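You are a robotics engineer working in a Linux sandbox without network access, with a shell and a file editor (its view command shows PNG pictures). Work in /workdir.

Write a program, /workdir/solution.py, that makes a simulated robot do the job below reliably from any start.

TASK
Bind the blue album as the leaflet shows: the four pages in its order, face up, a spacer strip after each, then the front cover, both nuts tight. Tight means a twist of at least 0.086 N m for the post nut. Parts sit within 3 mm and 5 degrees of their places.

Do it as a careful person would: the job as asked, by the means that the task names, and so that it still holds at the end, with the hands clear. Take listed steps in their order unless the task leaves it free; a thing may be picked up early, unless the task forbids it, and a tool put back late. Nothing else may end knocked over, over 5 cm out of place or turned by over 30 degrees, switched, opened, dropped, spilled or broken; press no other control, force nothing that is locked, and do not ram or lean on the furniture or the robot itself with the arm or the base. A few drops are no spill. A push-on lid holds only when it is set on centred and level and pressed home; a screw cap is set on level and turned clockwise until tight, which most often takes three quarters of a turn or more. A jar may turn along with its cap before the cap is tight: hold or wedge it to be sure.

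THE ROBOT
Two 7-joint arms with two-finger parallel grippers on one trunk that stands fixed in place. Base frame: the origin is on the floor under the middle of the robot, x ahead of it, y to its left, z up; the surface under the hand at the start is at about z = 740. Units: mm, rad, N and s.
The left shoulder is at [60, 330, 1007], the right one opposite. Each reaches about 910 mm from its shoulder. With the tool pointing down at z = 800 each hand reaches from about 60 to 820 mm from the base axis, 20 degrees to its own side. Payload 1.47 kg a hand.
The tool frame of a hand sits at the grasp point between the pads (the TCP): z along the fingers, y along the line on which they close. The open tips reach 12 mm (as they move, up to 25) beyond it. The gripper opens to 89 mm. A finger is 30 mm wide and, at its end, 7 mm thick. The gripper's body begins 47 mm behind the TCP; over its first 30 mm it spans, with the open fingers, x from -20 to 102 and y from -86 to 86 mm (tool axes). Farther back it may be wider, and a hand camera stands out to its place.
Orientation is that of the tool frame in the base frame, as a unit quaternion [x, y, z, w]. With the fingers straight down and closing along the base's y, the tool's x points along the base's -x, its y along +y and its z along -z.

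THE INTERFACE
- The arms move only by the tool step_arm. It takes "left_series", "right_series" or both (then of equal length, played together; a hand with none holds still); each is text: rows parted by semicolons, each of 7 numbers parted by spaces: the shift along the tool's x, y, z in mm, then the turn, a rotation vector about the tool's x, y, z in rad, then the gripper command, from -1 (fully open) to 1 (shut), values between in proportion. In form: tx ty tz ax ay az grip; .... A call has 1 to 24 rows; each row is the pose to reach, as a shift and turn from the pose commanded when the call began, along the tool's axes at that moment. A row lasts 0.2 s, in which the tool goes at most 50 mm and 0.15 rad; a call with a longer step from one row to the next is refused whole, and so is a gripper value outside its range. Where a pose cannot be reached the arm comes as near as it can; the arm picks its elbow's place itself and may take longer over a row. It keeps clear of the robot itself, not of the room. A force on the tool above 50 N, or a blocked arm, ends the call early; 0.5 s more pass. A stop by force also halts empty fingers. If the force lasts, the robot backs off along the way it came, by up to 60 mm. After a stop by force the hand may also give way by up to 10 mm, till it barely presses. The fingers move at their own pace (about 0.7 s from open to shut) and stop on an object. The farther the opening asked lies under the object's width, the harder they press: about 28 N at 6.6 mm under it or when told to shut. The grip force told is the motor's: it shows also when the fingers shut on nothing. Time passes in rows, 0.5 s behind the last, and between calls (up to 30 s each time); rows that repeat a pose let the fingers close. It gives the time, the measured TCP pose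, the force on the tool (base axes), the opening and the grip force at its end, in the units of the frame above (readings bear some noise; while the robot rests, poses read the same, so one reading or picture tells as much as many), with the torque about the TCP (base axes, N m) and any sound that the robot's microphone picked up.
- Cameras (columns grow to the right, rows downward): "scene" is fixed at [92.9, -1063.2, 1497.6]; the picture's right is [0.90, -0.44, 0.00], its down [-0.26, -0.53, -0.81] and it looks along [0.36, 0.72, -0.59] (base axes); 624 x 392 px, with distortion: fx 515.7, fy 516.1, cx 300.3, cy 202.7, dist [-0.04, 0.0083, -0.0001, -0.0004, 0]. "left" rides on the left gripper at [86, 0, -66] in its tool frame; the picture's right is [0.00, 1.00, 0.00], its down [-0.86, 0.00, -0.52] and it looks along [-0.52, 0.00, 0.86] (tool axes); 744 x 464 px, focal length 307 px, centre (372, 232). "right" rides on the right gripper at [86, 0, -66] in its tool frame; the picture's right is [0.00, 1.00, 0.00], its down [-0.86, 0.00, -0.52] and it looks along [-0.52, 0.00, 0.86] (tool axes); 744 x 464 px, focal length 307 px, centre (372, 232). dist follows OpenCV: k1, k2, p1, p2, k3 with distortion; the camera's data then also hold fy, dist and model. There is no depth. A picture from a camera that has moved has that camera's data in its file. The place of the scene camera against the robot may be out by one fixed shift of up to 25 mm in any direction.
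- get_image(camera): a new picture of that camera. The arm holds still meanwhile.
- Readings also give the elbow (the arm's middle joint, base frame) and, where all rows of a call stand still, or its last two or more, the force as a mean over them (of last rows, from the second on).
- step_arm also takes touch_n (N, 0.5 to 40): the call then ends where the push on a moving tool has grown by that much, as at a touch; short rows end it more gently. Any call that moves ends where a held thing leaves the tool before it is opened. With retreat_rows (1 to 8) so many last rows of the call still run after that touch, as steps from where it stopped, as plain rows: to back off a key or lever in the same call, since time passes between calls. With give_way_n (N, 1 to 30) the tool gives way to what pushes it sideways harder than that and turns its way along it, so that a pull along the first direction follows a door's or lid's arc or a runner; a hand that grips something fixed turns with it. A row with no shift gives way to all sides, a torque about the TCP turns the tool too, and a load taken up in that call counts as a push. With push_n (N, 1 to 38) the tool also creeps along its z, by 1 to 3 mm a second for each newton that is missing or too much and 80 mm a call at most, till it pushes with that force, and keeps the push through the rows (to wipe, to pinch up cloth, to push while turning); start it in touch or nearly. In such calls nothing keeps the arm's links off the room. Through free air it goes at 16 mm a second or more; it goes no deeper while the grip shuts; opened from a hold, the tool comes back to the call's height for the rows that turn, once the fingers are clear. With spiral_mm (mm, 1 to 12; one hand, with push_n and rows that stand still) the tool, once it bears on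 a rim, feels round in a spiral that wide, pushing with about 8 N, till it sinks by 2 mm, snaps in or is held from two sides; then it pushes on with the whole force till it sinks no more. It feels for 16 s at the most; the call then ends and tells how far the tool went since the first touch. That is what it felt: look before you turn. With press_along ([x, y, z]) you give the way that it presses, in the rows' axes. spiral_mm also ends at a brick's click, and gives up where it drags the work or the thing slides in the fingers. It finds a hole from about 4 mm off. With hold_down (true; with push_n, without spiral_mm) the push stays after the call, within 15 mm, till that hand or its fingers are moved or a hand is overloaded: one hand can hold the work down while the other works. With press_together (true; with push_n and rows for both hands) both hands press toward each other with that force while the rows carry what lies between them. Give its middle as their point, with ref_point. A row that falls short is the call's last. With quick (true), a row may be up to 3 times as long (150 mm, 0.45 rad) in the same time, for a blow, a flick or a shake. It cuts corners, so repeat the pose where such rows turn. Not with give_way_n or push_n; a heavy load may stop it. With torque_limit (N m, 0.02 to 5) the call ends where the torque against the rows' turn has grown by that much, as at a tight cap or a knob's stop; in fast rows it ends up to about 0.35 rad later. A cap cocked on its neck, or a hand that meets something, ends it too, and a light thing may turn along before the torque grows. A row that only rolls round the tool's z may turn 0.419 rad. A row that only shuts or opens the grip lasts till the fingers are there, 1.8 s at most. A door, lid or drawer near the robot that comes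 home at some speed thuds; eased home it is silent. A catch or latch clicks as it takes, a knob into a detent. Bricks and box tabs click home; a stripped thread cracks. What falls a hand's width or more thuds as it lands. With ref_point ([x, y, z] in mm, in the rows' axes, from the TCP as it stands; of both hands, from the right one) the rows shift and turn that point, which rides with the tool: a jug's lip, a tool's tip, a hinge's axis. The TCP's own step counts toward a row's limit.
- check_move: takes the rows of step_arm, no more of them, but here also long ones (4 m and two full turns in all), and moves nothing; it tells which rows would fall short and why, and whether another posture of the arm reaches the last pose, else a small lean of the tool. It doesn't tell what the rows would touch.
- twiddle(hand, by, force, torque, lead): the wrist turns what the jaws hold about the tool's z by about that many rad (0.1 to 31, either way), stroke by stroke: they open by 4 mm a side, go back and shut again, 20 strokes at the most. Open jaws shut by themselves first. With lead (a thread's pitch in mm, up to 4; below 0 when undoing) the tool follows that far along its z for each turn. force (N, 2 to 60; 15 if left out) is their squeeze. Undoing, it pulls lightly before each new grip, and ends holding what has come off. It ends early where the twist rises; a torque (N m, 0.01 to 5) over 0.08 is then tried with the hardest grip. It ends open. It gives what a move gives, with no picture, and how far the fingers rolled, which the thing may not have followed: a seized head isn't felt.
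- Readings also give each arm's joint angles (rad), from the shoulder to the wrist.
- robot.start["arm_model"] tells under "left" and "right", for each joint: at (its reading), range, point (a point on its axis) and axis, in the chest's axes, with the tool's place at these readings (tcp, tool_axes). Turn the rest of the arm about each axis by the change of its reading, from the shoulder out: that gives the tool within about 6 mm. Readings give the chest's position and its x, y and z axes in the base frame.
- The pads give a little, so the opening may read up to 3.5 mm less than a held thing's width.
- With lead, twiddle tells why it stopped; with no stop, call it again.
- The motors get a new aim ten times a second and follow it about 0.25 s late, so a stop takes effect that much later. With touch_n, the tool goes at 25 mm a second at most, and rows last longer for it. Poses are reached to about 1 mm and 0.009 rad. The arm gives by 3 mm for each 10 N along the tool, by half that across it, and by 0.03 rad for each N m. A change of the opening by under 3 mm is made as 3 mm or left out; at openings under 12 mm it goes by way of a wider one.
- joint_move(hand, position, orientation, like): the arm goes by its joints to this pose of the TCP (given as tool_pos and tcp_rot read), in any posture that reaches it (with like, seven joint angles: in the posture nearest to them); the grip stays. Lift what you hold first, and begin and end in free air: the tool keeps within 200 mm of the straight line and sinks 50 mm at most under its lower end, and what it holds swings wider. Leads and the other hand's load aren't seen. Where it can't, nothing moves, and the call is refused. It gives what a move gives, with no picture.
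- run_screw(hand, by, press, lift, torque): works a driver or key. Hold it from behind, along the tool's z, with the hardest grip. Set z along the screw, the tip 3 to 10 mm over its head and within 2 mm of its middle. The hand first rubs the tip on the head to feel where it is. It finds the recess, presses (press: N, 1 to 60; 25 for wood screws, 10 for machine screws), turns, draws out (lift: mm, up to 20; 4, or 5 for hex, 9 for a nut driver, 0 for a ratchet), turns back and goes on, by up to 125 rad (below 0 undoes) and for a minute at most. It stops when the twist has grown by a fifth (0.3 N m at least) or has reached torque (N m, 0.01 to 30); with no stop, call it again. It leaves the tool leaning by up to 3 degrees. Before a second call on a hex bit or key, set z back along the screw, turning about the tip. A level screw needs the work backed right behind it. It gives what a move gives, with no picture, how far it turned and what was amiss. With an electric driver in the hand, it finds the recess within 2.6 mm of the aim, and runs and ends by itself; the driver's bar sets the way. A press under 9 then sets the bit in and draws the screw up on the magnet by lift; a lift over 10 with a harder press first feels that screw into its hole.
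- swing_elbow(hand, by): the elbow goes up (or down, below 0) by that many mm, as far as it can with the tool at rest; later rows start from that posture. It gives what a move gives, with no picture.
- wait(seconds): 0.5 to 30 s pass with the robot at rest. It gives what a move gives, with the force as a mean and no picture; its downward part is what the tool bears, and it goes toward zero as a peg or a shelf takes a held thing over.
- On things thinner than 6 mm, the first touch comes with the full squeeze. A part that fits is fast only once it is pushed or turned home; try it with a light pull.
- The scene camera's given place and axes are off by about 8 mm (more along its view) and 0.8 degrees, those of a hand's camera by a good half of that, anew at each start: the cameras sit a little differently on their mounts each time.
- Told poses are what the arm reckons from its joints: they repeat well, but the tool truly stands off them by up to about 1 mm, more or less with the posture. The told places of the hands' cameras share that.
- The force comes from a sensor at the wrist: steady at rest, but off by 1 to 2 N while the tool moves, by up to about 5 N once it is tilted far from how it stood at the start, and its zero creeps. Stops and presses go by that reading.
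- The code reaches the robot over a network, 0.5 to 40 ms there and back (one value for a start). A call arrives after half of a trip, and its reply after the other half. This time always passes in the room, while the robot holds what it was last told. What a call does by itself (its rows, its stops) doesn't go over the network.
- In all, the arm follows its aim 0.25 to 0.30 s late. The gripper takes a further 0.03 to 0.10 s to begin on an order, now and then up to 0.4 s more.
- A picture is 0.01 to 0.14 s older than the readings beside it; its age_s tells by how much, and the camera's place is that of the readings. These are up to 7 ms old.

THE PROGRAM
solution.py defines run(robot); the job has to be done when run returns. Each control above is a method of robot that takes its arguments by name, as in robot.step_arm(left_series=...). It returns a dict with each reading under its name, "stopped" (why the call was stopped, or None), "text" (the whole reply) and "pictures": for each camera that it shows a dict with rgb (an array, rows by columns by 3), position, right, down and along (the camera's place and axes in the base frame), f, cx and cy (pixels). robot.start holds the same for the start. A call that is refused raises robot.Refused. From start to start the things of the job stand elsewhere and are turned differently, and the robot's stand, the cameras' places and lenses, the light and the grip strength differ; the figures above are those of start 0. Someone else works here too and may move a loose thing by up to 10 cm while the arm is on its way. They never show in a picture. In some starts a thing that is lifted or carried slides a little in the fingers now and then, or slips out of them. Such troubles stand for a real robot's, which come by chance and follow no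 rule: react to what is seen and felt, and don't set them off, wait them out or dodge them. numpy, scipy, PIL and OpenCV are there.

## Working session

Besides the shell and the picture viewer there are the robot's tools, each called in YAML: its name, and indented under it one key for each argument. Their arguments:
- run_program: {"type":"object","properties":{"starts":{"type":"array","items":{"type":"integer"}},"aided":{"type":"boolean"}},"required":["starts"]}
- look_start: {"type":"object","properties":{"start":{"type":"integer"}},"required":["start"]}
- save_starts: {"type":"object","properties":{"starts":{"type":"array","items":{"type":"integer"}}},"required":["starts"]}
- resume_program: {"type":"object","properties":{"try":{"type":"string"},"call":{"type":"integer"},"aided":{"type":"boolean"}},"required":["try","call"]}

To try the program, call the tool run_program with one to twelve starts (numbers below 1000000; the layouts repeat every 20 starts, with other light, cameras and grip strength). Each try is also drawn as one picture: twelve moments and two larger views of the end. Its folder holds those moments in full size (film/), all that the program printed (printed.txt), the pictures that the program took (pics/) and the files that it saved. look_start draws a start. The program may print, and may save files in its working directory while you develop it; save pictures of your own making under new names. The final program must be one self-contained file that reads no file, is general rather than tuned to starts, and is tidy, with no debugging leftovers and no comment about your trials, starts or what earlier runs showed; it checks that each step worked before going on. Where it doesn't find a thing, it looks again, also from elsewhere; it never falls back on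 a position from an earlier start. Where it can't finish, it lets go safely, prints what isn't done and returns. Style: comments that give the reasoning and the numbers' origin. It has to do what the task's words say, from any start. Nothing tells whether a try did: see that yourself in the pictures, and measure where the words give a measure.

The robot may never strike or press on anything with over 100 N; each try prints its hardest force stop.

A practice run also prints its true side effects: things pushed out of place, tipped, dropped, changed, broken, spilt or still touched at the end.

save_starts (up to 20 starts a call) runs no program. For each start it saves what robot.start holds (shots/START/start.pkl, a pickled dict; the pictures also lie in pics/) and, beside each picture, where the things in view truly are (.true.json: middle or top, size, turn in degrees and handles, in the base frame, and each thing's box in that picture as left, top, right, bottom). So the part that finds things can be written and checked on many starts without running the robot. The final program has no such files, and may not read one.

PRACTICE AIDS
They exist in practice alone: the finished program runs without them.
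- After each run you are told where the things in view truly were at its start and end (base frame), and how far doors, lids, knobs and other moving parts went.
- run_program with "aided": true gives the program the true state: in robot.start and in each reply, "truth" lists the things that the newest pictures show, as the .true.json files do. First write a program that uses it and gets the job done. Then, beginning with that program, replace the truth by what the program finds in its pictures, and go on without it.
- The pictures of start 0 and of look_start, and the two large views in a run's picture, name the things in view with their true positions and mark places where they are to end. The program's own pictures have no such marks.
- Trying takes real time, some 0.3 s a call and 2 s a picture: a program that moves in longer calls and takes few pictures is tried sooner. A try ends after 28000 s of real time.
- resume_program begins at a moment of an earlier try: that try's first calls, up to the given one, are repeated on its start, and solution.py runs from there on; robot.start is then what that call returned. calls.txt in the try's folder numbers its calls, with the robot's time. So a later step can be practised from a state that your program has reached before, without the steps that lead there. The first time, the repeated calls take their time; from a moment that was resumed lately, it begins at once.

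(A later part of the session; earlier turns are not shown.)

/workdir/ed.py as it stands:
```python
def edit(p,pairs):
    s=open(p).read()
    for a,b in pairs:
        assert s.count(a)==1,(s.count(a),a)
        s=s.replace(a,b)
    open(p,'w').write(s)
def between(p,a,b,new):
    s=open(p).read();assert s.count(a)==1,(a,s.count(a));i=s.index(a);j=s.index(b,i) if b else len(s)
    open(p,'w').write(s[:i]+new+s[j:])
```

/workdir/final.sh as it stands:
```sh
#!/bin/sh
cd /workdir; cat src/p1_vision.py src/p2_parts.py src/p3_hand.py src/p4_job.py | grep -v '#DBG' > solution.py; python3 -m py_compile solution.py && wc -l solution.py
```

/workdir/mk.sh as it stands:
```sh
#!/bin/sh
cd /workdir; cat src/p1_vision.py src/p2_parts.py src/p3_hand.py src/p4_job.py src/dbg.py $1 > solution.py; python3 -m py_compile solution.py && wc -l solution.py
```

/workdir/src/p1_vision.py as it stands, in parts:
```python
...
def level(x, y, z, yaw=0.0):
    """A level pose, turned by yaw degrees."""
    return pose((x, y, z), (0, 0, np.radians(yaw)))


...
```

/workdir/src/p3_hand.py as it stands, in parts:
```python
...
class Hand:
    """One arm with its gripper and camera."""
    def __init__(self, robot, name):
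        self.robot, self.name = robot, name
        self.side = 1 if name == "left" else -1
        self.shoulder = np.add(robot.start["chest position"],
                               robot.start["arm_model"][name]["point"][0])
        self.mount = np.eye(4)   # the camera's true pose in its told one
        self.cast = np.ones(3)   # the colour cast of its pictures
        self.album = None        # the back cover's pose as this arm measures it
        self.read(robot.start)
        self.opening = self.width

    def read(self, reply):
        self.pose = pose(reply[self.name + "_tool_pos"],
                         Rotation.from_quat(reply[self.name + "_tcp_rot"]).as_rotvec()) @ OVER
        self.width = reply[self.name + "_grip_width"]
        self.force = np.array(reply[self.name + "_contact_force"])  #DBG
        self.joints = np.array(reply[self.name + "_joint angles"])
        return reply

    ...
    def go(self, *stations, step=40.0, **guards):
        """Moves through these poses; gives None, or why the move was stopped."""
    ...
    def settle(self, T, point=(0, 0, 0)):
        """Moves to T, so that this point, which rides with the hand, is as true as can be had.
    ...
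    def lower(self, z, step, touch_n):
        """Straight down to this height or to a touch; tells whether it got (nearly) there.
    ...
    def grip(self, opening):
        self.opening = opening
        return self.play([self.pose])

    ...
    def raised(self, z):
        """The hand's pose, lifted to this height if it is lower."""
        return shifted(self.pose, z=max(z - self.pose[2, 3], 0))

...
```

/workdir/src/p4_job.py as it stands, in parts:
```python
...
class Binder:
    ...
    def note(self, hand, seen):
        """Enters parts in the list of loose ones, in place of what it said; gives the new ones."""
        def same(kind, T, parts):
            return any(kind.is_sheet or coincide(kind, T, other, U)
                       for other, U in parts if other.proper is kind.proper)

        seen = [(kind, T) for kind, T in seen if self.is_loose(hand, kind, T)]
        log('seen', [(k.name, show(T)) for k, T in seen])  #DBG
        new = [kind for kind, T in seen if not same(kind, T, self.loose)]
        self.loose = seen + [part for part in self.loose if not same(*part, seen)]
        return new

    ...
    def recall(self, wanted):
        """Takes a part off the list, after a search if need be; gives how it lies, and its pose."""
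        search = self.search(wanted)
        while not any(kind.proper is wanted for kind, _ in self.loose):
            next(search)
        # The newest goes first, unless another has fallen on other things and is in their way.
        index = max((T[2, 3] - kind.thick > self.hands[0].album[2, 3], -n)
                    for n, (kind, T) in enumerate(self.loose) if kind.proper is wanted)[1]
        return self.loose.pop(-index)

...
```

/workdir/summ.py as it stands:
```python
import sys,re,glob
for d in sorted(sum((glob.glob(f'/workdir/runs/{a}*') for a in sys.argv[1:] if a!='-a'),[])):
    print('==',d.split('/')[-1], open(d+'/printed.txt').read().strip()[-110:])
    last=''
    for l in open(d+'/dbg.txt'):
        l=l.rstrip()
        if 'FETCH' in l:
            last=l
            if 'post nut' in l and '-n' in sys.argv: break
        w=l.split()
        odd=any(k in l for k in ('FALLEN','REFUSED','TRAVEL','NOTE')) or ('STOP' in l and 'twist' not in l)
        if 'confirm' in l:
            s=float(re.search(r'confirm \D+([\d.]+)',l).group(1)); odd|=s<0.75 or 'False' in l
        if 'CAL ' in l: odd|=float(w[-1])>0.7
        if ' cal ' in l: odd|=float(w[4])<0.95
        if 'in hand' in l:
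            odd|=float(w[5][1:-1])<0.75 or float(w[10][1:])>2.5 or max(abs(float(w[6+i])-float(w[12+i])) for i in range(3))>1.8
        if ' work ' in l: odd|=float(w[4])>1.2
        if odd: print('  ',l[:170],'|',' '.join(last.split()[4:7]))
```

View /workdir/v/a.png

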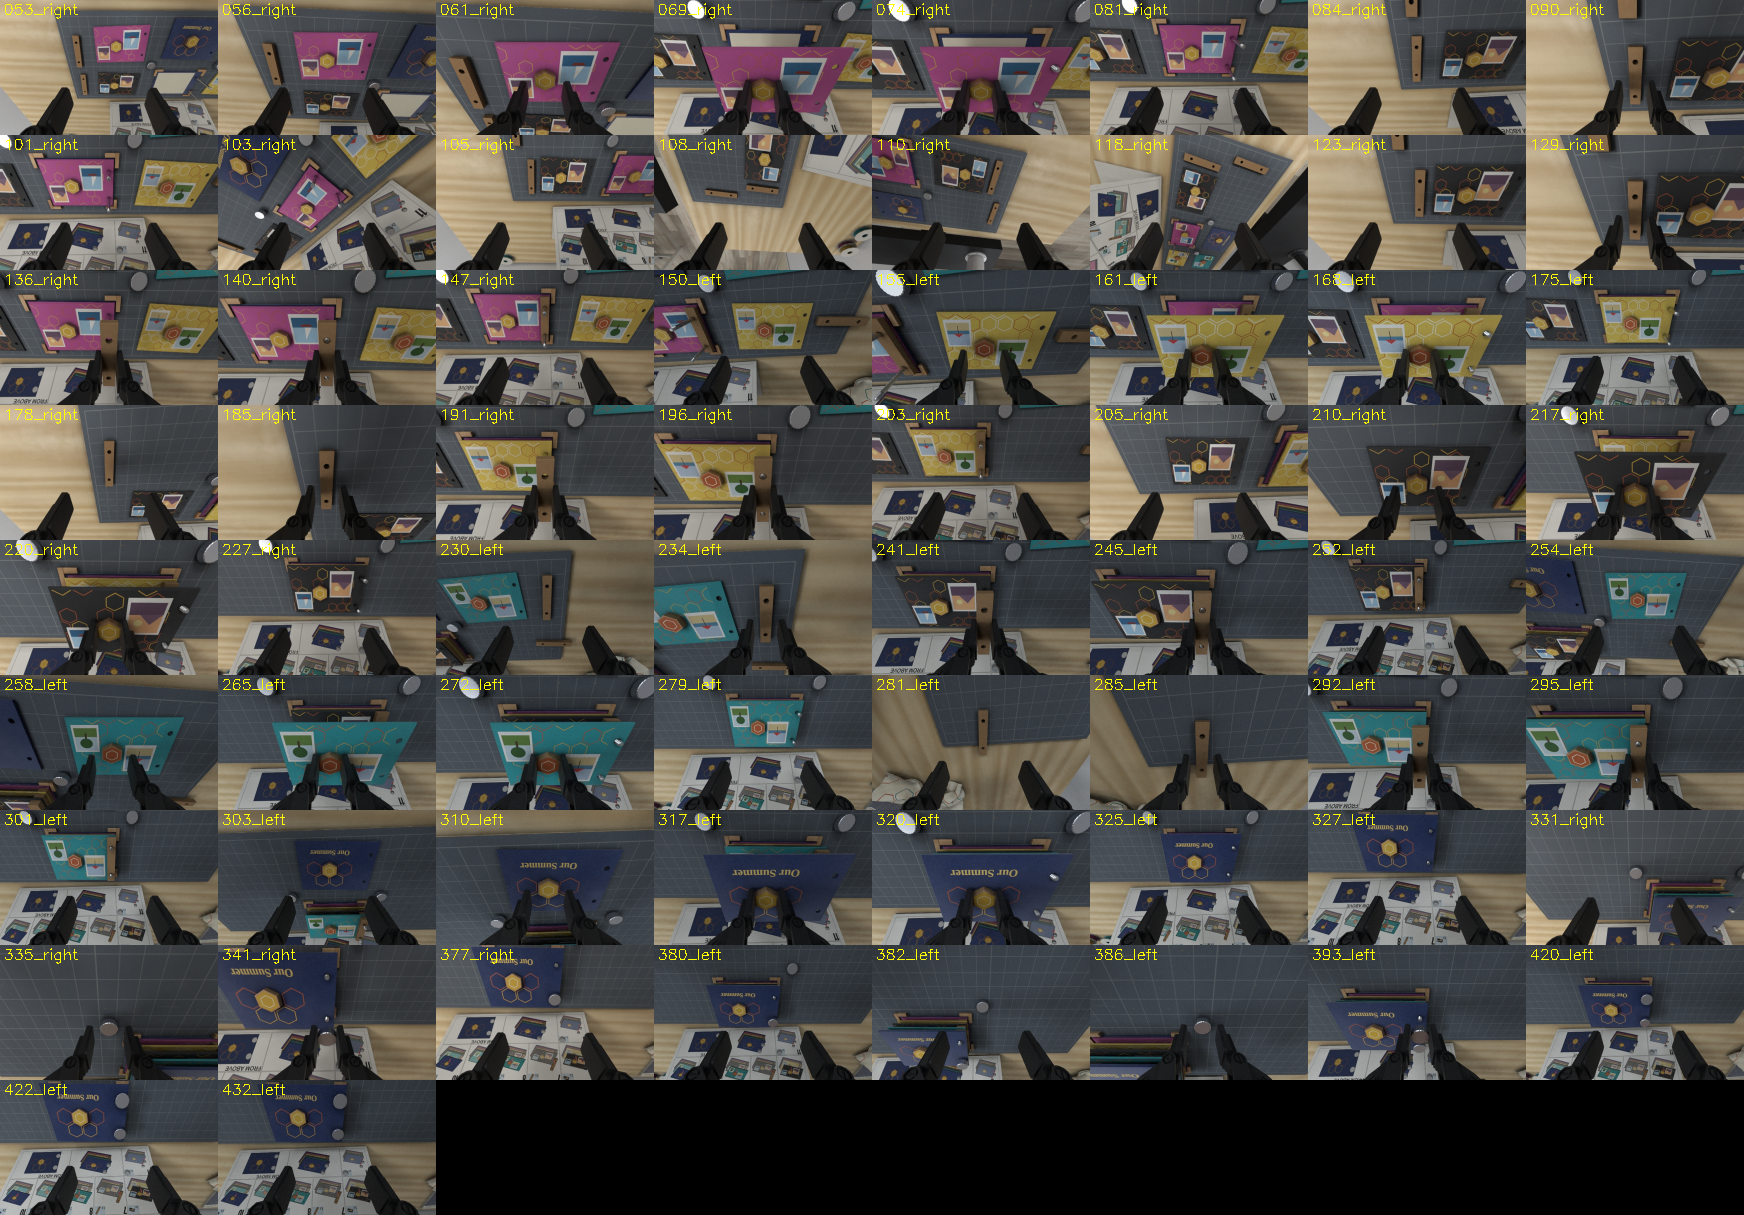

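View /workdir/v/b.png

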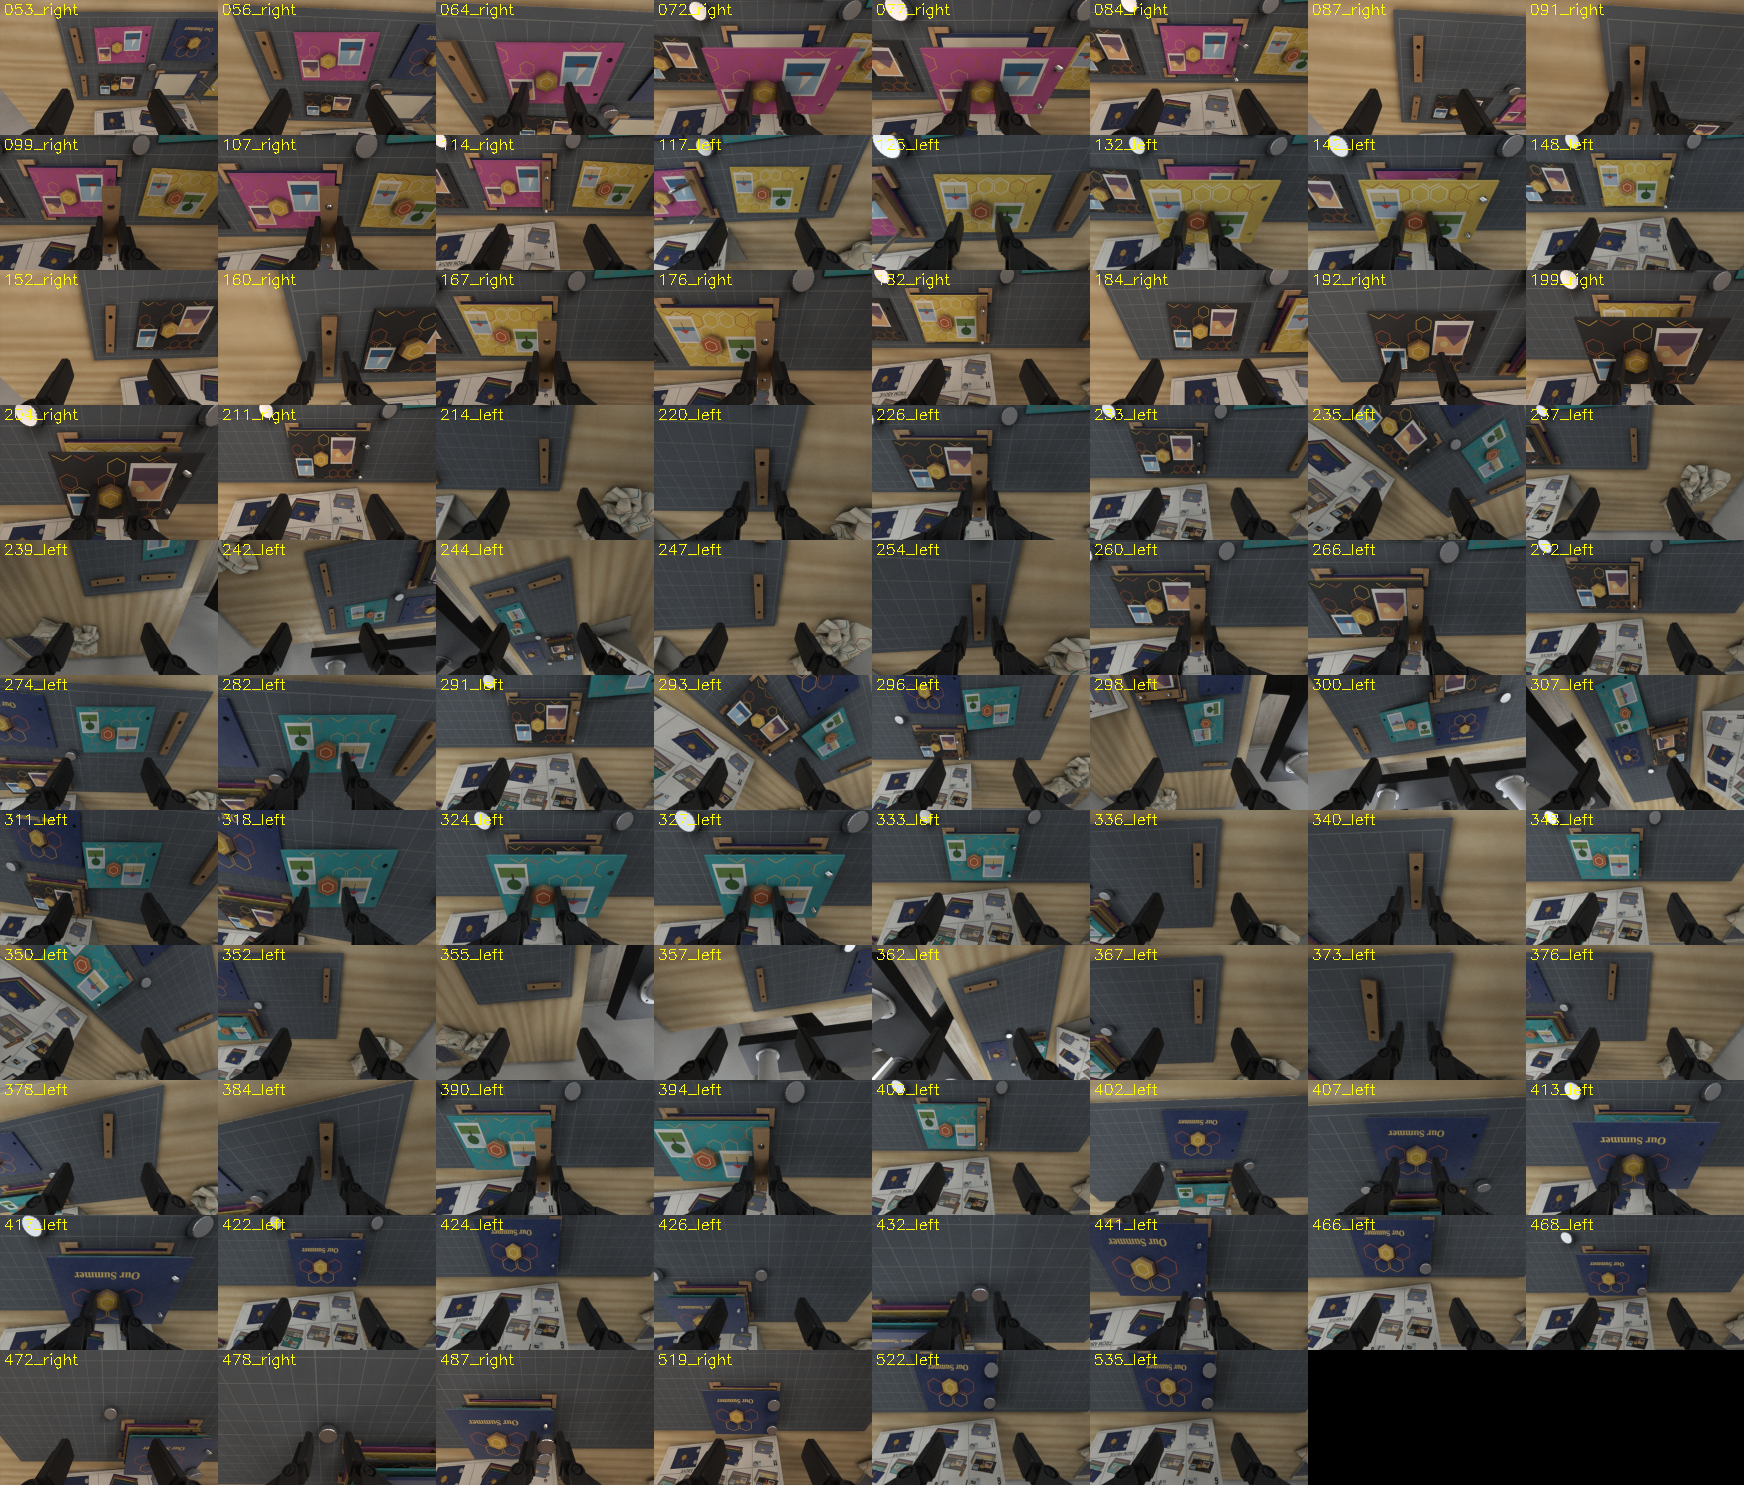

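View /workdir/v/c.png

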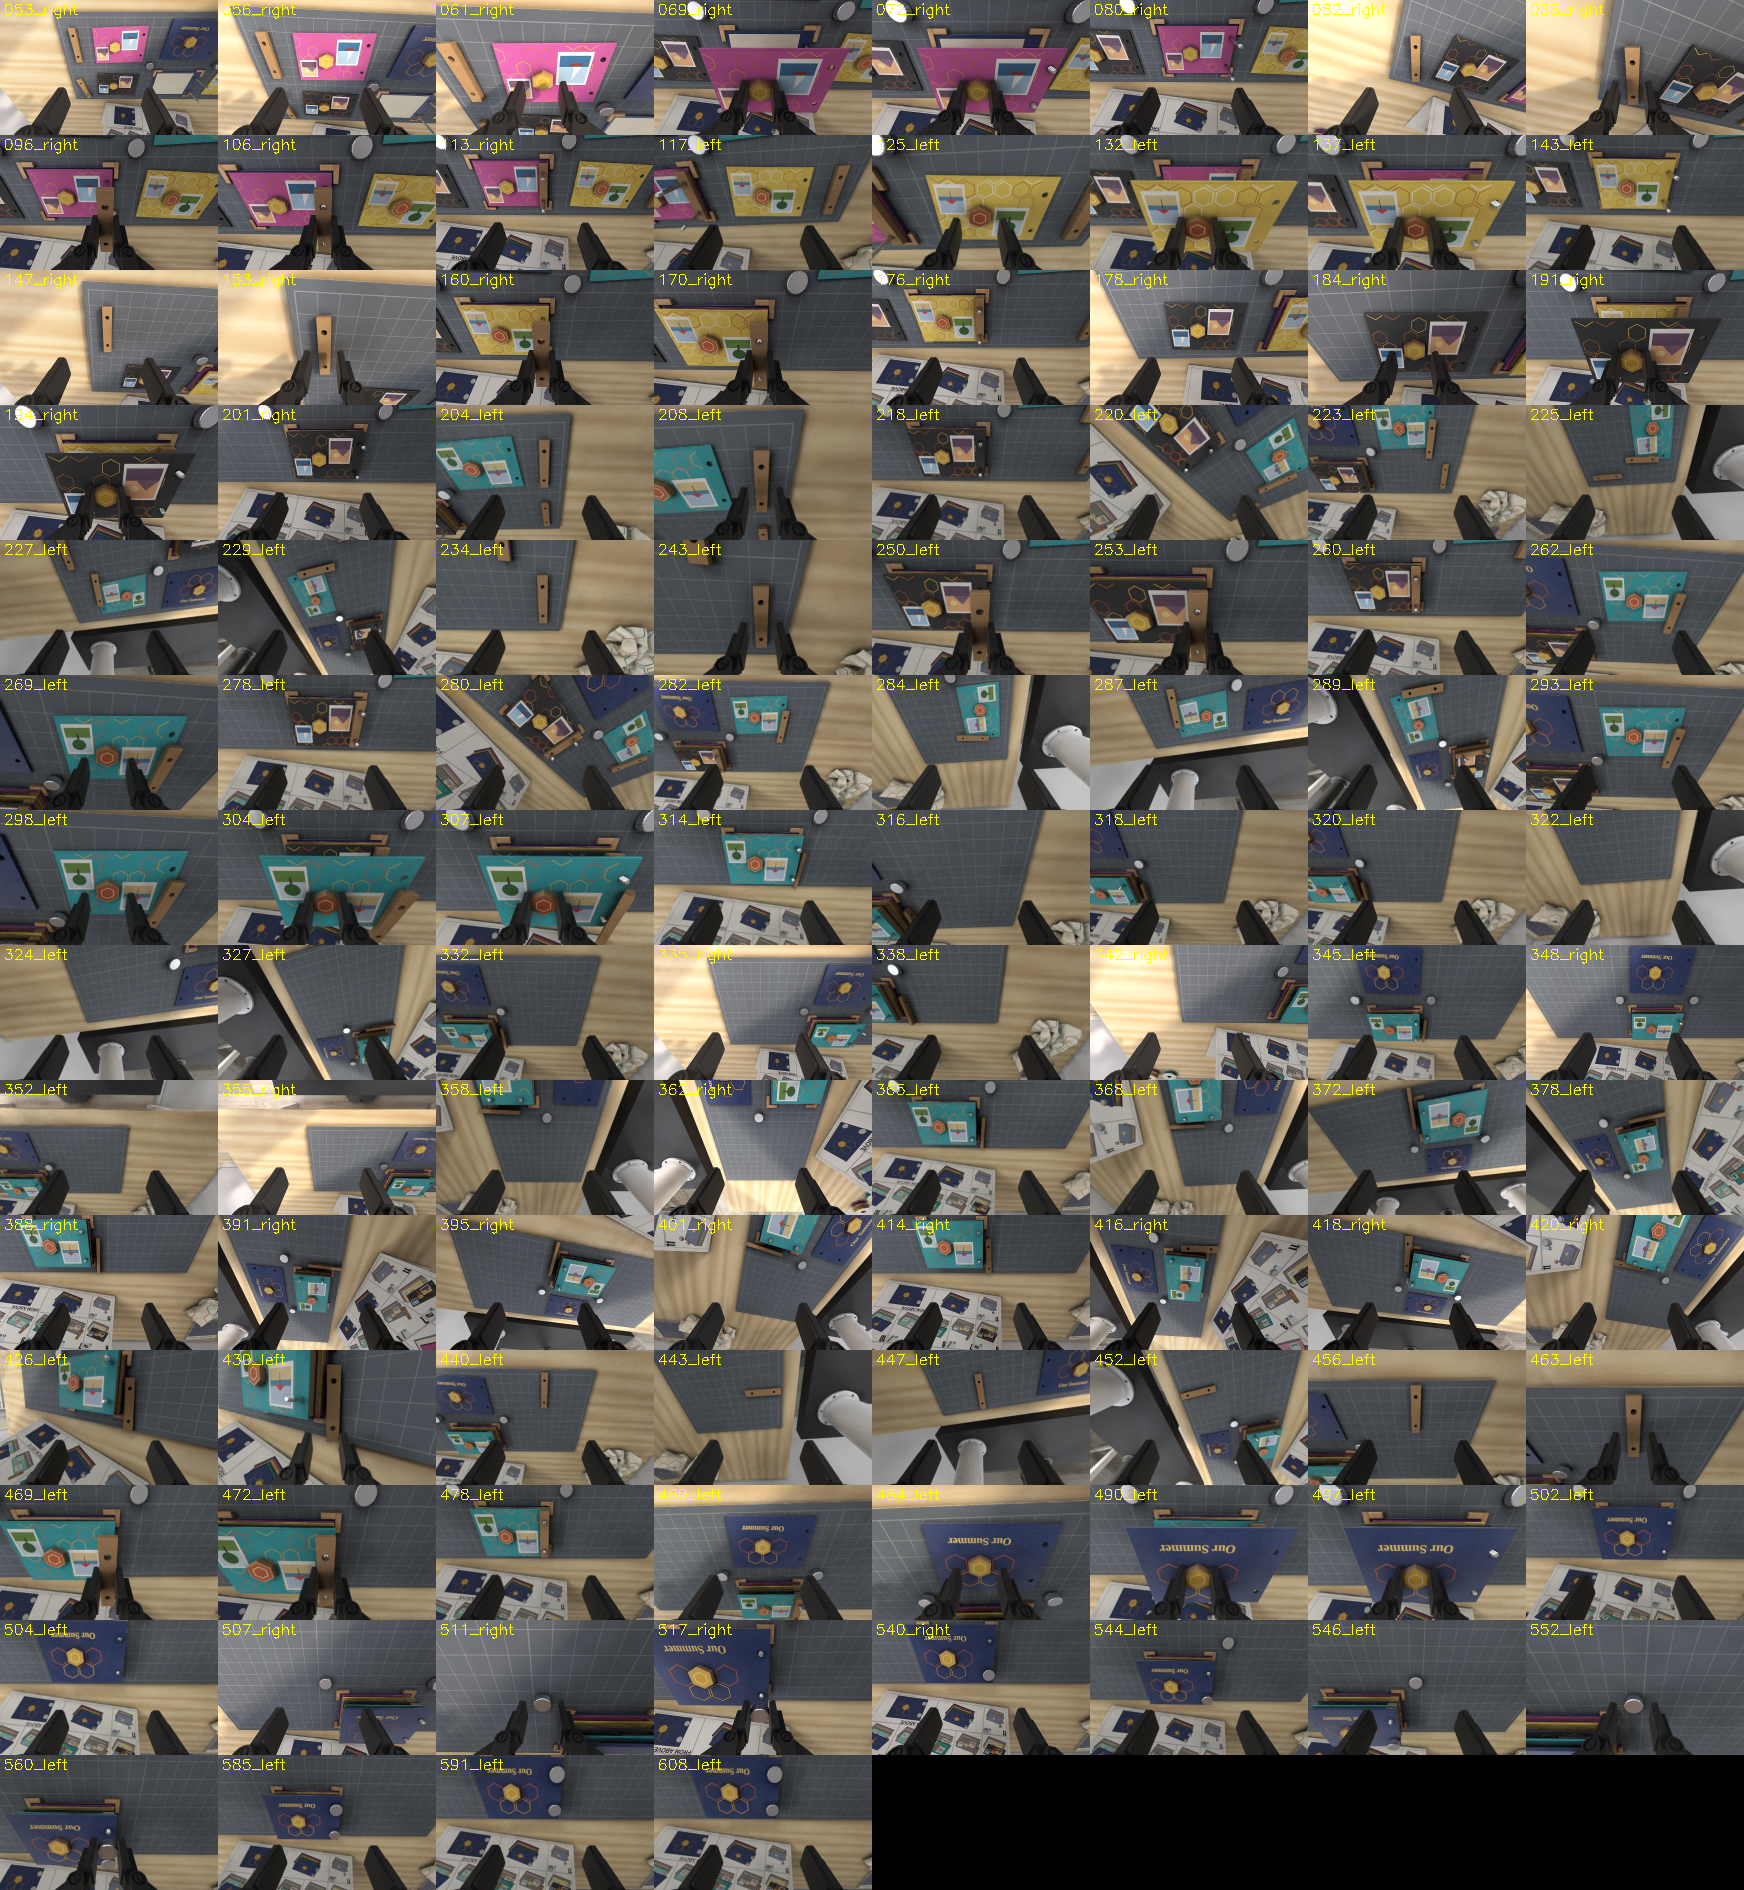

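```bash
cd /workdir && python3 - <<'EOF'
from ed import edit
edit('src/p4_job.py', [('''        new = [kind for kind, T in seen if not same(kind, T, self.loose)]
''','''        new = [kind for kind, T in seen if not same(kind, T, self.loose)]
        seen.sort(key=lambda part: same(*part, self.loose))   # the newest go first
'''),
('''        # The newest goes first, unless another has fallen on other things and is in their way.
''','''        # A fallen one may lie on other parts and must go before them: a raised one, or the newest.
''')])
EOF
./mk.sh
```

```text
1441 solution.py
```

run_program:
  starts: [127,123,126]
  aided: false

```text
start 127: the program ran to its end; ended at 934 s after 402 calls; force stops 0; side effects: none; picture: runs/041_start127/film.png
truly, at the start (base frame, mm): pink page middle [335.0, -214.0, 755.0], turned -88.0 degrees; spacer strip middle [335.0, -345.0, 753.0], turned -87.0 degrees; yellow page middle [490.0, 216.0, 755.0], turned -93.0 degrees; spacer strip middle [335.0, 345.0, 753.0], turned -92.0 degrees; black page middle [490.0, -214.0, 755.0], turned -92.0 degrees; spacer strip middle [507.0, -343.0, 753.0], turned -72.0 degrees; teal page middle [335.0, 216.0, 755.0], turned -87.0 degrees; spacer strip middle [490.0, 345.0, 753.0], turned -88.0 degrees; front cover middle [322.0, 0.0, 755.0], turned -92.0 degrees; post nut middle [398.0, -113.0, 757.0], turned -90.0 degrees; post nut middle [398.0, 113.0, 757.0], turned -90.0 degrees; back cover middle [485.0, 0.0, 781.0], turned -90.0 degrees; grey project board middle [410.0, 0.0, 747.0], turned -90.0 degrees; album leaflet middle [737.0, -72.0, 873.0], turned -101.0 degrees
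truly, at the end (base frame, mm): pink page middle [484.0, 2.0, 759.0], turned -90.0 degrees; yellow page middle [485.0, 2.0, 771.0], turned -90.0 degrees; black page middle [485.0, 1.0, 783.0], turned -90.0 degrees; teal page middle [485.0, 2.0, 795.0], turned -90.0 degrees; front cover middle [485.0, 1.0, 807.0], turned -90.0 degrees; post nut middle [517.0, 68.0, 813.0], turned -116.0 degrees; post nut middle [453.0, 68.0, 813.0], turned -130.0 degrees; napkin middle [681.0, 561.0, 767.0], its own corners [[579.0, 667.0, 785.0], [617.0, 530.0, 740.0], [772.0, 465.0, 748.0], [831.0, 546.0, 755.0]], 23% lying open; grey project board middle [410.0, 0.0, 747.0], turned -90.0 degrees; back cover middle [485.0, 0.0, 781.0], turned -90.0 degrees
The album is bound and both nuts are tight.

start 123: the program ran to its end; ended at 892 s after 378 calls; force stops 0; side effects: none; picture: runs/041_start123/film.png
truly, at the start (base frame, mm): pink page middle [435.0, -264.0, 755.0], turned -88.0 degrees; spacer strip middle [435.0, -395.0, 753.0], turned -87.0 degrees; yellow page middle [590.0, 166.0, 755.0], turned -93.0 degrees; spacer strip middle [435.0, 295.0, 753.0], turned -92.0 degrees; black page middle [590.0, -264.0, 755.0], turned -92.0 degrees; spacer strip middle [590.0, -395.0, 753.0], turned -93.0 degrees; teal page middle [435.0, 166.0, 755.0], turned -87.0 degrees; spacer strip middle [590.0, 295.0, 753.0], turned -88.0 degrees; front cover middle [422.0, -50.0, 755.0], turned -92.0 degrees; post nut middle [498.0, -163.0, 757.0], turned -90.0 degrees; post nut middle [498.0, 63.0, 757.0], turned -90.0 degrees; grey project board middle [510.0, -50.0, 747.0], turned -90.0 degrees; back cover middle [585.0, -50.0, 781.0], turned -90.0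 degrees
truly, at the end (base frame, mm): pink page middle [586.0, -50.0, 759.0], turned -90.0 degrees; spacer strip middle [586.0, 17.0, 760.0], turned -90.0 degrees; yellow page middle [586.0, -49.0, 771.0], turned -90.0 degrees; spacer strip middle [585.0, 18.0, 796.0], turned -90.0 degrees; black page middle [586.0, -49.0, 783.0], turned -90.0 degrees; spacer strip middle [586.0, 18.0, 772.0], turned -90.0 degrees; teal page middle [586.0, -49.0, 795.0], turned -90.0 degrees; spacer strip middle [585.0, 18.0, 784.0], turned -90.0 degrees; front cover middle [586.0, -50.0, 807.0], turned -89.0 degrees; post nut middle [617.0, 18.0, 813.0], turned -121.0 degrees; post nut middle [553.0, 18.0, 813.0], turned -120.0 degrees; grey project board middle [510.0, -50.0, 747.0], turned -90.0 degrees; back cover middle [585.0, -50.0, 781.0], turned -90.0 degrees
The album is bound and both nuts are tight.

start 126: the program ran to its end; ended at 972 s after 418 calls; force stops 0; side effects: none; picture: runs/041_start126/film.png
truly, at the start (base frame, mm): pink page middle [385.0, -214.0, 755.0], turned -88.0 degrees; spacer strip middle [406.0, -346.0, 753.0], turned 87.0 degrees; yellow page middle [540.0, 216.0, 755.0], turned -93.0 degrees; spacer strip middle [385.0, 345.0, 753.0], turned -92.0 degrees; black page middle [540.0, -214.0, 755.0], turned -92.0 degrees; spacer strip middle [540.0, -345.0, 753.0], turned -93.0 degrees; teal page middle [385.0, 216.0, 755.0], turned -87.0 degrees; spacer strip middle [528.0, 362.0, 753.0], turned -4.0 degrees; front cover middle [372.0, 0.0, 755.0], turned -92.0 degrees; post nut middle [448.0, -113.0, 757.0], turned -90.0 degrees; post nut middle [448.0, 113.0, 757.0], turned -90.0 degrees; grey project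 board middle [460.0, 0.0, 747.0], turned -90.0 degrees; back cover middle [535.0, 0.0, 781.0], turned -90.0 degrees; album leaflet middle [743.0, -34.0, 873.0], turned -88.0 degrees
truly, at the end (base frame, mm): pink page middle [535.0, 0.0, 759.0], turned -90.0 degrees; yellow page middle [535.0, 0.0, 771.0], turned -90.0 degrees; black page middle [535.0, 1.0, 783.0], turned -90.0 degrees; teal page middle [535.0, 0.0, 795.0], turned -90.0 degrees; front cover middle [535.0, 0.0, 807.0], turned -91.0 degrees; post nut middle [503.0, 68.0, 813.0], turned -124.0 degrees; post nut middle [567.0, 68.0, 813.0], turned -116.0 degrees; grey project board middle [460.0, 0.0, 747.0], turned -90.0 degrees; back cover middle [535.0, 0.0, 781.0], turned -90.0 degrees; napkin middle [730.0, 561.0, 767.0], its own corners [[629.0, 667.0, 785.0], [667.0, 530.0, 740.0], [822.0, 466.0, 748.0], [881.0, 547.0, 755.0]], 23% lying open
The album is bound and both nuts are tight.
```

```bash
cd /workdir && python3 summ.py 041; grep -hE "twiddle|seated\? nut|nut on" runs/041_start126/dbg.txt | cut -c1-220
```

```text
== 041_start123 The album is bound and both nuts are tight.
   [146 p39 228s] confirm black page 0.15 590.89 -201.63 751.58 y-0.57 t0.59 True | black page right
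   [268 p63 412s] in hand [0.83] 1.19 -80.81 24.86 y-0.07 t0.28 was 1.17 -82.73 24.61 y0.01 t0.26 | front cover left
   [282 p66 431s] confirm post nut 0.39 617.22 17.74 825.96 y-0.00 t0.01 False | front cover left
   [326 p71 656s] confirm post nut 0.3 554.94 14.70 825.68 y0.00 t0.00 False | post nut right
== 041_start126 The album is bound and both nuts are tight.
   [54 p19 92s] STOP step_arm stopped in row 14 (right hand): the held thing left the tool; the commanded pose is now the measured one | pink page right
   [54 p19 92s] TRAVEL stopped in row 14 (right hand): the held thing left the tool; the commanded pose is now the measured one 535.90 -13.50 861.20 y0.11 t0.23 536.44 -13.7 | pink page right
   [58 p20 96s] confirm pink page 0.25 533.63 65.59 752.74 y-0.13 t0.92 True | pink page right
   [60 p21 99s] confirm pink page 0.27 535.39 67.74 757.09 y0.62 t0.33 True | pink page right
   [60 p21 99s] FALLEN pink page [535.4    1.28 836.17] | pink page right
   [131 p37 223s] confirm yellow page 0.12 544.38 282.98 752.84 y-2.96 t0.38 False | yellow page left
   [284 p66 455s] in hand [1.0] 0.06 0.61 18.77 y0.12 t0.24 was -0.24 -0.34 16.06 y-0.02 t0.06 | spacer strip left
   [308 p71 491s] in hand [0.83] 0.39 -81.10 25.38 y-0.19 t0.18 was 0.30 -82.97 25.77 y-0.01 t0.25 | front cover left
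   [313 p72 497s] in hand [0.73] 1.08 -81.62 25.01 y-0.07 t0.03 was 0.39 -81.10 25.38 y-0.19 t0.18 | front cover left
   [320 p74 504s] confirm post nut 0.41 569.49 70.86 824.97 y0.00 t0.01 False | front cover left
   [357 p79 723s] confirm post nut 0.34 504.70 67.65 824.67 y-0.00 t0.00 False | post nut left
== 041_start127 The album is bound and both nuts are tight.
   [79 p25 129s] in hand [0.99] 0.03 0.81 19.68 y0.05 t0.27 was 0.59 0.21 17.50 y0.34 t0.26 | spacer strip right
   [202 p49 312s] STOP step_arm stopped in row 5 (left hand): the held thing left the tool; the commanded pose is now the measured one | teal page left
   [206 p50 317s] confirm teal page 0.24 484.59 68.41 791.28 y0.04 t0.30 False | teal page left
   [208 p51 320s] confirm teal page 0.33 484.64 68.89 792.97 y0.02 t0.76 False | teal page left
   [208 p51 320s] FALLEN teal page [334.66 216.34 816.99] | teal page left
   [289 p69 456s] in hand [0.69] 0.32 -82.43 24.96 y-0.53 t0.11 was -0.10 -82.50 25.39 y-0.23 t0.10 | front cover left
   [296 p71 462s] confirm post nut 0.27 518.08 72.47 826.21 y-0.00 t0.00 False | front cover left
   [321 p74 507s] work 1.5 3 1.8 30.92 0.22 74.19 y0.05 t0.10 [-2.1  1.   0.1] | post nut right
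   [351 p76 700s] confirm post nut 0.3 454.90 72.37 825.48 y0.00 t0.00 False | post nut right
[336 p77 525s] nut on 2.3 [ 0.5 -0.1  0.7]
[337 p77 585s] EXTRA twiddle {'fingers rolled': 16.406, 'strokes': 6}
[337 p77 585s] twiddled 37.4 -0.87 0.56 18.41 y-39.91 t0.69
[342 p77 649s] EXTRA twiddle {'fingers rolled': 15.533, 'strokes': 6}
[342 p77 649s] twiddled 37.4 -0.58 1.46 16.91 y-30.52 t0.23
[346 p77 694s] STOP twiddle the twist at the wrist rose to the torque asked for
[346 p77 694s] EXTRA twiddle {'fingers rolled': 6.336, 'strokes': 5}
[346 p77 694s] twiddled 36.4 -0.77 0.46 16.11 y141.68 t0.51
[349 p77 707s] STOP twiddle the twist at the wrist rose to the torque asked for
[349 p77 707s] EXTRA twiddle {'fingers rolled': 0.017, 'strokes': 2}
[349 p77 707s] twiddled 35.6 0.03 0.16 16.11 y139.25 t0.26
[355 p78 721s] seated? nut [-0.09  0.28 -1.32]
[382 p82 755s] nut on 2.1 [0.3 0.1 0.4]
[383 p82 819s] EXTRA twiddle {'fingers rolled': 20.769, 'strokes': 7}
[383 p82 819s] twiddled 37.4 -1.02 0.18 14.22 y70.28 t0.92
[387 p82 882s] EXTRA twiddle {'fingers rolled': 16.232, 'strokes': 6}
[387 p82 882s] twiddled 37.4 -0.42 -0.02 11.42 y39.74 t0.41
[390 p82 906s] STOP twiddle the twist at the wrist rose to the torque asked for
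[390 p82 906s] EXTRA twiddle {'fingers rolled': 1.466, 'strokes': 3}
[390 p82 906s] twiddled 36.4 -0.12 0.88 11.32 y129.34 t0.16
[396 p82 922s] STOP twiddle the twist at the wrist rose to the torque asked for
[396 p82 922s] EXTRA twiddle {'fingers rolled': 0.017, 'strokes': 2}
[396 p82 922s] twiddled 35.6 0.38 -0.73 11.22 y128.42 t0.32
[403 p83 940s] seated? nut [ 0.03 -0.1  -0.77]
[406 p84 946s] seated? nut [ 0.1  -0.3  -0.92]
[413 p84 965s] STOP twiddle the twist at the wrist rose to the torque asked for
[413 p84 965s] EXTRA twiddle {'fingers rolled': 0.017, 'strokes': 2}
[413 p84 965s] twiddled 36.4 -0.17 0.36 13.51 y-7.46 t0.16
[417 p85 969s] seated? nut [ 0.05 -0.16 -0.48]
```

```bash
cd /workdir && cat runs/*/dbg.txt 2>/dev/null | grep 'STOP twiddle' | sed 's/^\[[^]]*\] //' | sed 's/[0-9.]\+/N/g' | sort | uniq -c; cat runs/*/dbg.txt | grep 'EXTRA twiddle' | sed 's/^\[[^]]*\] //' | sed 's/[0-9.]\+/N/g' | sort | uniq -c
cat > src/chk.py <<'EOF'


def run(robot):
    h = Hand(robot, "left")
    for x in (567, 503):
        h.opening = 38.5
        h.go(h.raised(880), level(x, 68, 880)); h.settle(level(x, 68, 855)); h.lower(834.5, 3, 4)
        for tq in (0.09, 0.15):
            r = h.read(robot.twiddle(hand="left", by=3, torque=tq, lead=1.0))
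            print(x, tq, r["stopped"], r["fingers rolled"], h.width)
        h.grip(38.5)
    h.go(h.raised(880))
EOF
cat src/p1_vision.py src/p2_parts.py src/p3_hand.py | grep -v '#DBG' | sed 's/robot.start\["arm_model"\]\[name\]\["point"\]\[0\]/(60, 330, 0)/' > solution.py; cat src/chk.py >> solution.py; python3 -m py_compile solution.py
```

```text
      2 STOP twiddle the grip shut on nothing
      1 STOP twiddle the jaws are shut, and hold nothing
    188 STOP twiddle the twist at the wrist rose to the torque asked for
    319 EXTRA twiddle {'fingers rolled': N, 'strokes': N}
      1 EXTRA twiddle {'stops so far': 'N, the hardest at N N', 'fingers rolled': N, 'strokes': N}
```

resume_program:
  try: "040_start126"
  call: 384

```text
start 126: the program ran to its end; ended at 1006 s after 21 calls; force stops 0; side effects: none; picture: runs/042_start126/film.png
truly, at the start (base frame, mm): pink page middle [385.0, -214.0, 755.0], turned -88.0 degrees; spacer strip middle [406.0, -346.0, 753.0], turned 87.0 degrees; yellow page middle [540.0, 216.0, 755.0], turned -93.0 degrees; spacer strip middle [385.0, 345.0, 753.0], turned -92.0 degrees; black page middle [540.0, -214.0, 755.0], turned -92.0 degrees; spacer strip middle [540.0, -345.0, 753.0], turned -93.0 degrees; teal page middle [385.0, 216.0, 755.0], turned -87.0 degrees; spacer strip middle [528.0, 362.0, 753.0], turned -4.0 degrees; front cover middle [372.0, 0.0, 755.0], turned -92.0 degrees; post nut middle [448.0, -113.0, 757.0], turned -90.0 degrees; post nut middle [448.0, 113.0, 757.0], turned -90.0 degrees; grey project board middle [460.0, 0.0, 747.0], turned -90.0 degrees; back cover middle [535.0, 0.0, 781.0], turned -90.0 degrees; album leaflet middle [743.0, -34.0, 873.0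], turned -88.0 degrees
truly, at the end (base frame, mm): pink page middle [534.0, 2.0, 759.0], turned -90.0 degrees; yellow page middle [535.0, 2.0, 771.0], turned -90.0 degrees; spacer strip middle [534.0, 68.0, 784.0], turned -90.0 degrees; black page middle [534.0, 1.0, 783.0], turned -90.0 degrees; spacer strip middle [534.0, 69.0, 760.0], turned -90.0 degrees; teal page middle [534.0, 1.0, 795.0], turned -90.0 degrees; spacer strip middle [534.0, 68.0, 796.0], turned -90.0 degrees; front cover middle [534.0, 0.0, 807.0], turned -90.0 degrees; post nut middle [567.0, 69.0, 813.0], turned -40.0 degrees; post nut middle [503.0, 68.0, 813.0], turned -119.0 degrees; back cover middle [535.0, 0.0, 781.0], turned -90.0 degrees; grey project board middle [460.0, 0.0, 747.0], turned -90.0 degrees; album leaflet middle [743.0, -34.0, 873.0], turned -88.0 degrees
567 0.09 the twist at the wrist rose to the torque asked for 0.017 35.6
567 0.15 the twist at the wrist rose to the torque asked for 0.017 35.6
503 0.09 the twist at the wrist rose to the torque asked for 0.017 36.4
503 0.15 the twist at the wrist rose to the torque asked for 0.017 35.6
```

```bash
cd /workdir && ./final.sh && diff final_040.py solution.py; awk 'length>100{print FNR": "$0}' solution.py; grep -cE 'DBG|show\(|pickle|open\(' solution.py; cp solution.py final_043.py
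```

```text
1374 solution.py
923a924
>         seen.sort(key=lambda part: same(*part, self.loose))   # the newest go first
959c960
<         # The newest goes first, unless another has fallen on other things and is in their way.
---
>         # A fallen one may lie on other parts and must go before them: a raised one, or the newest.
0
```

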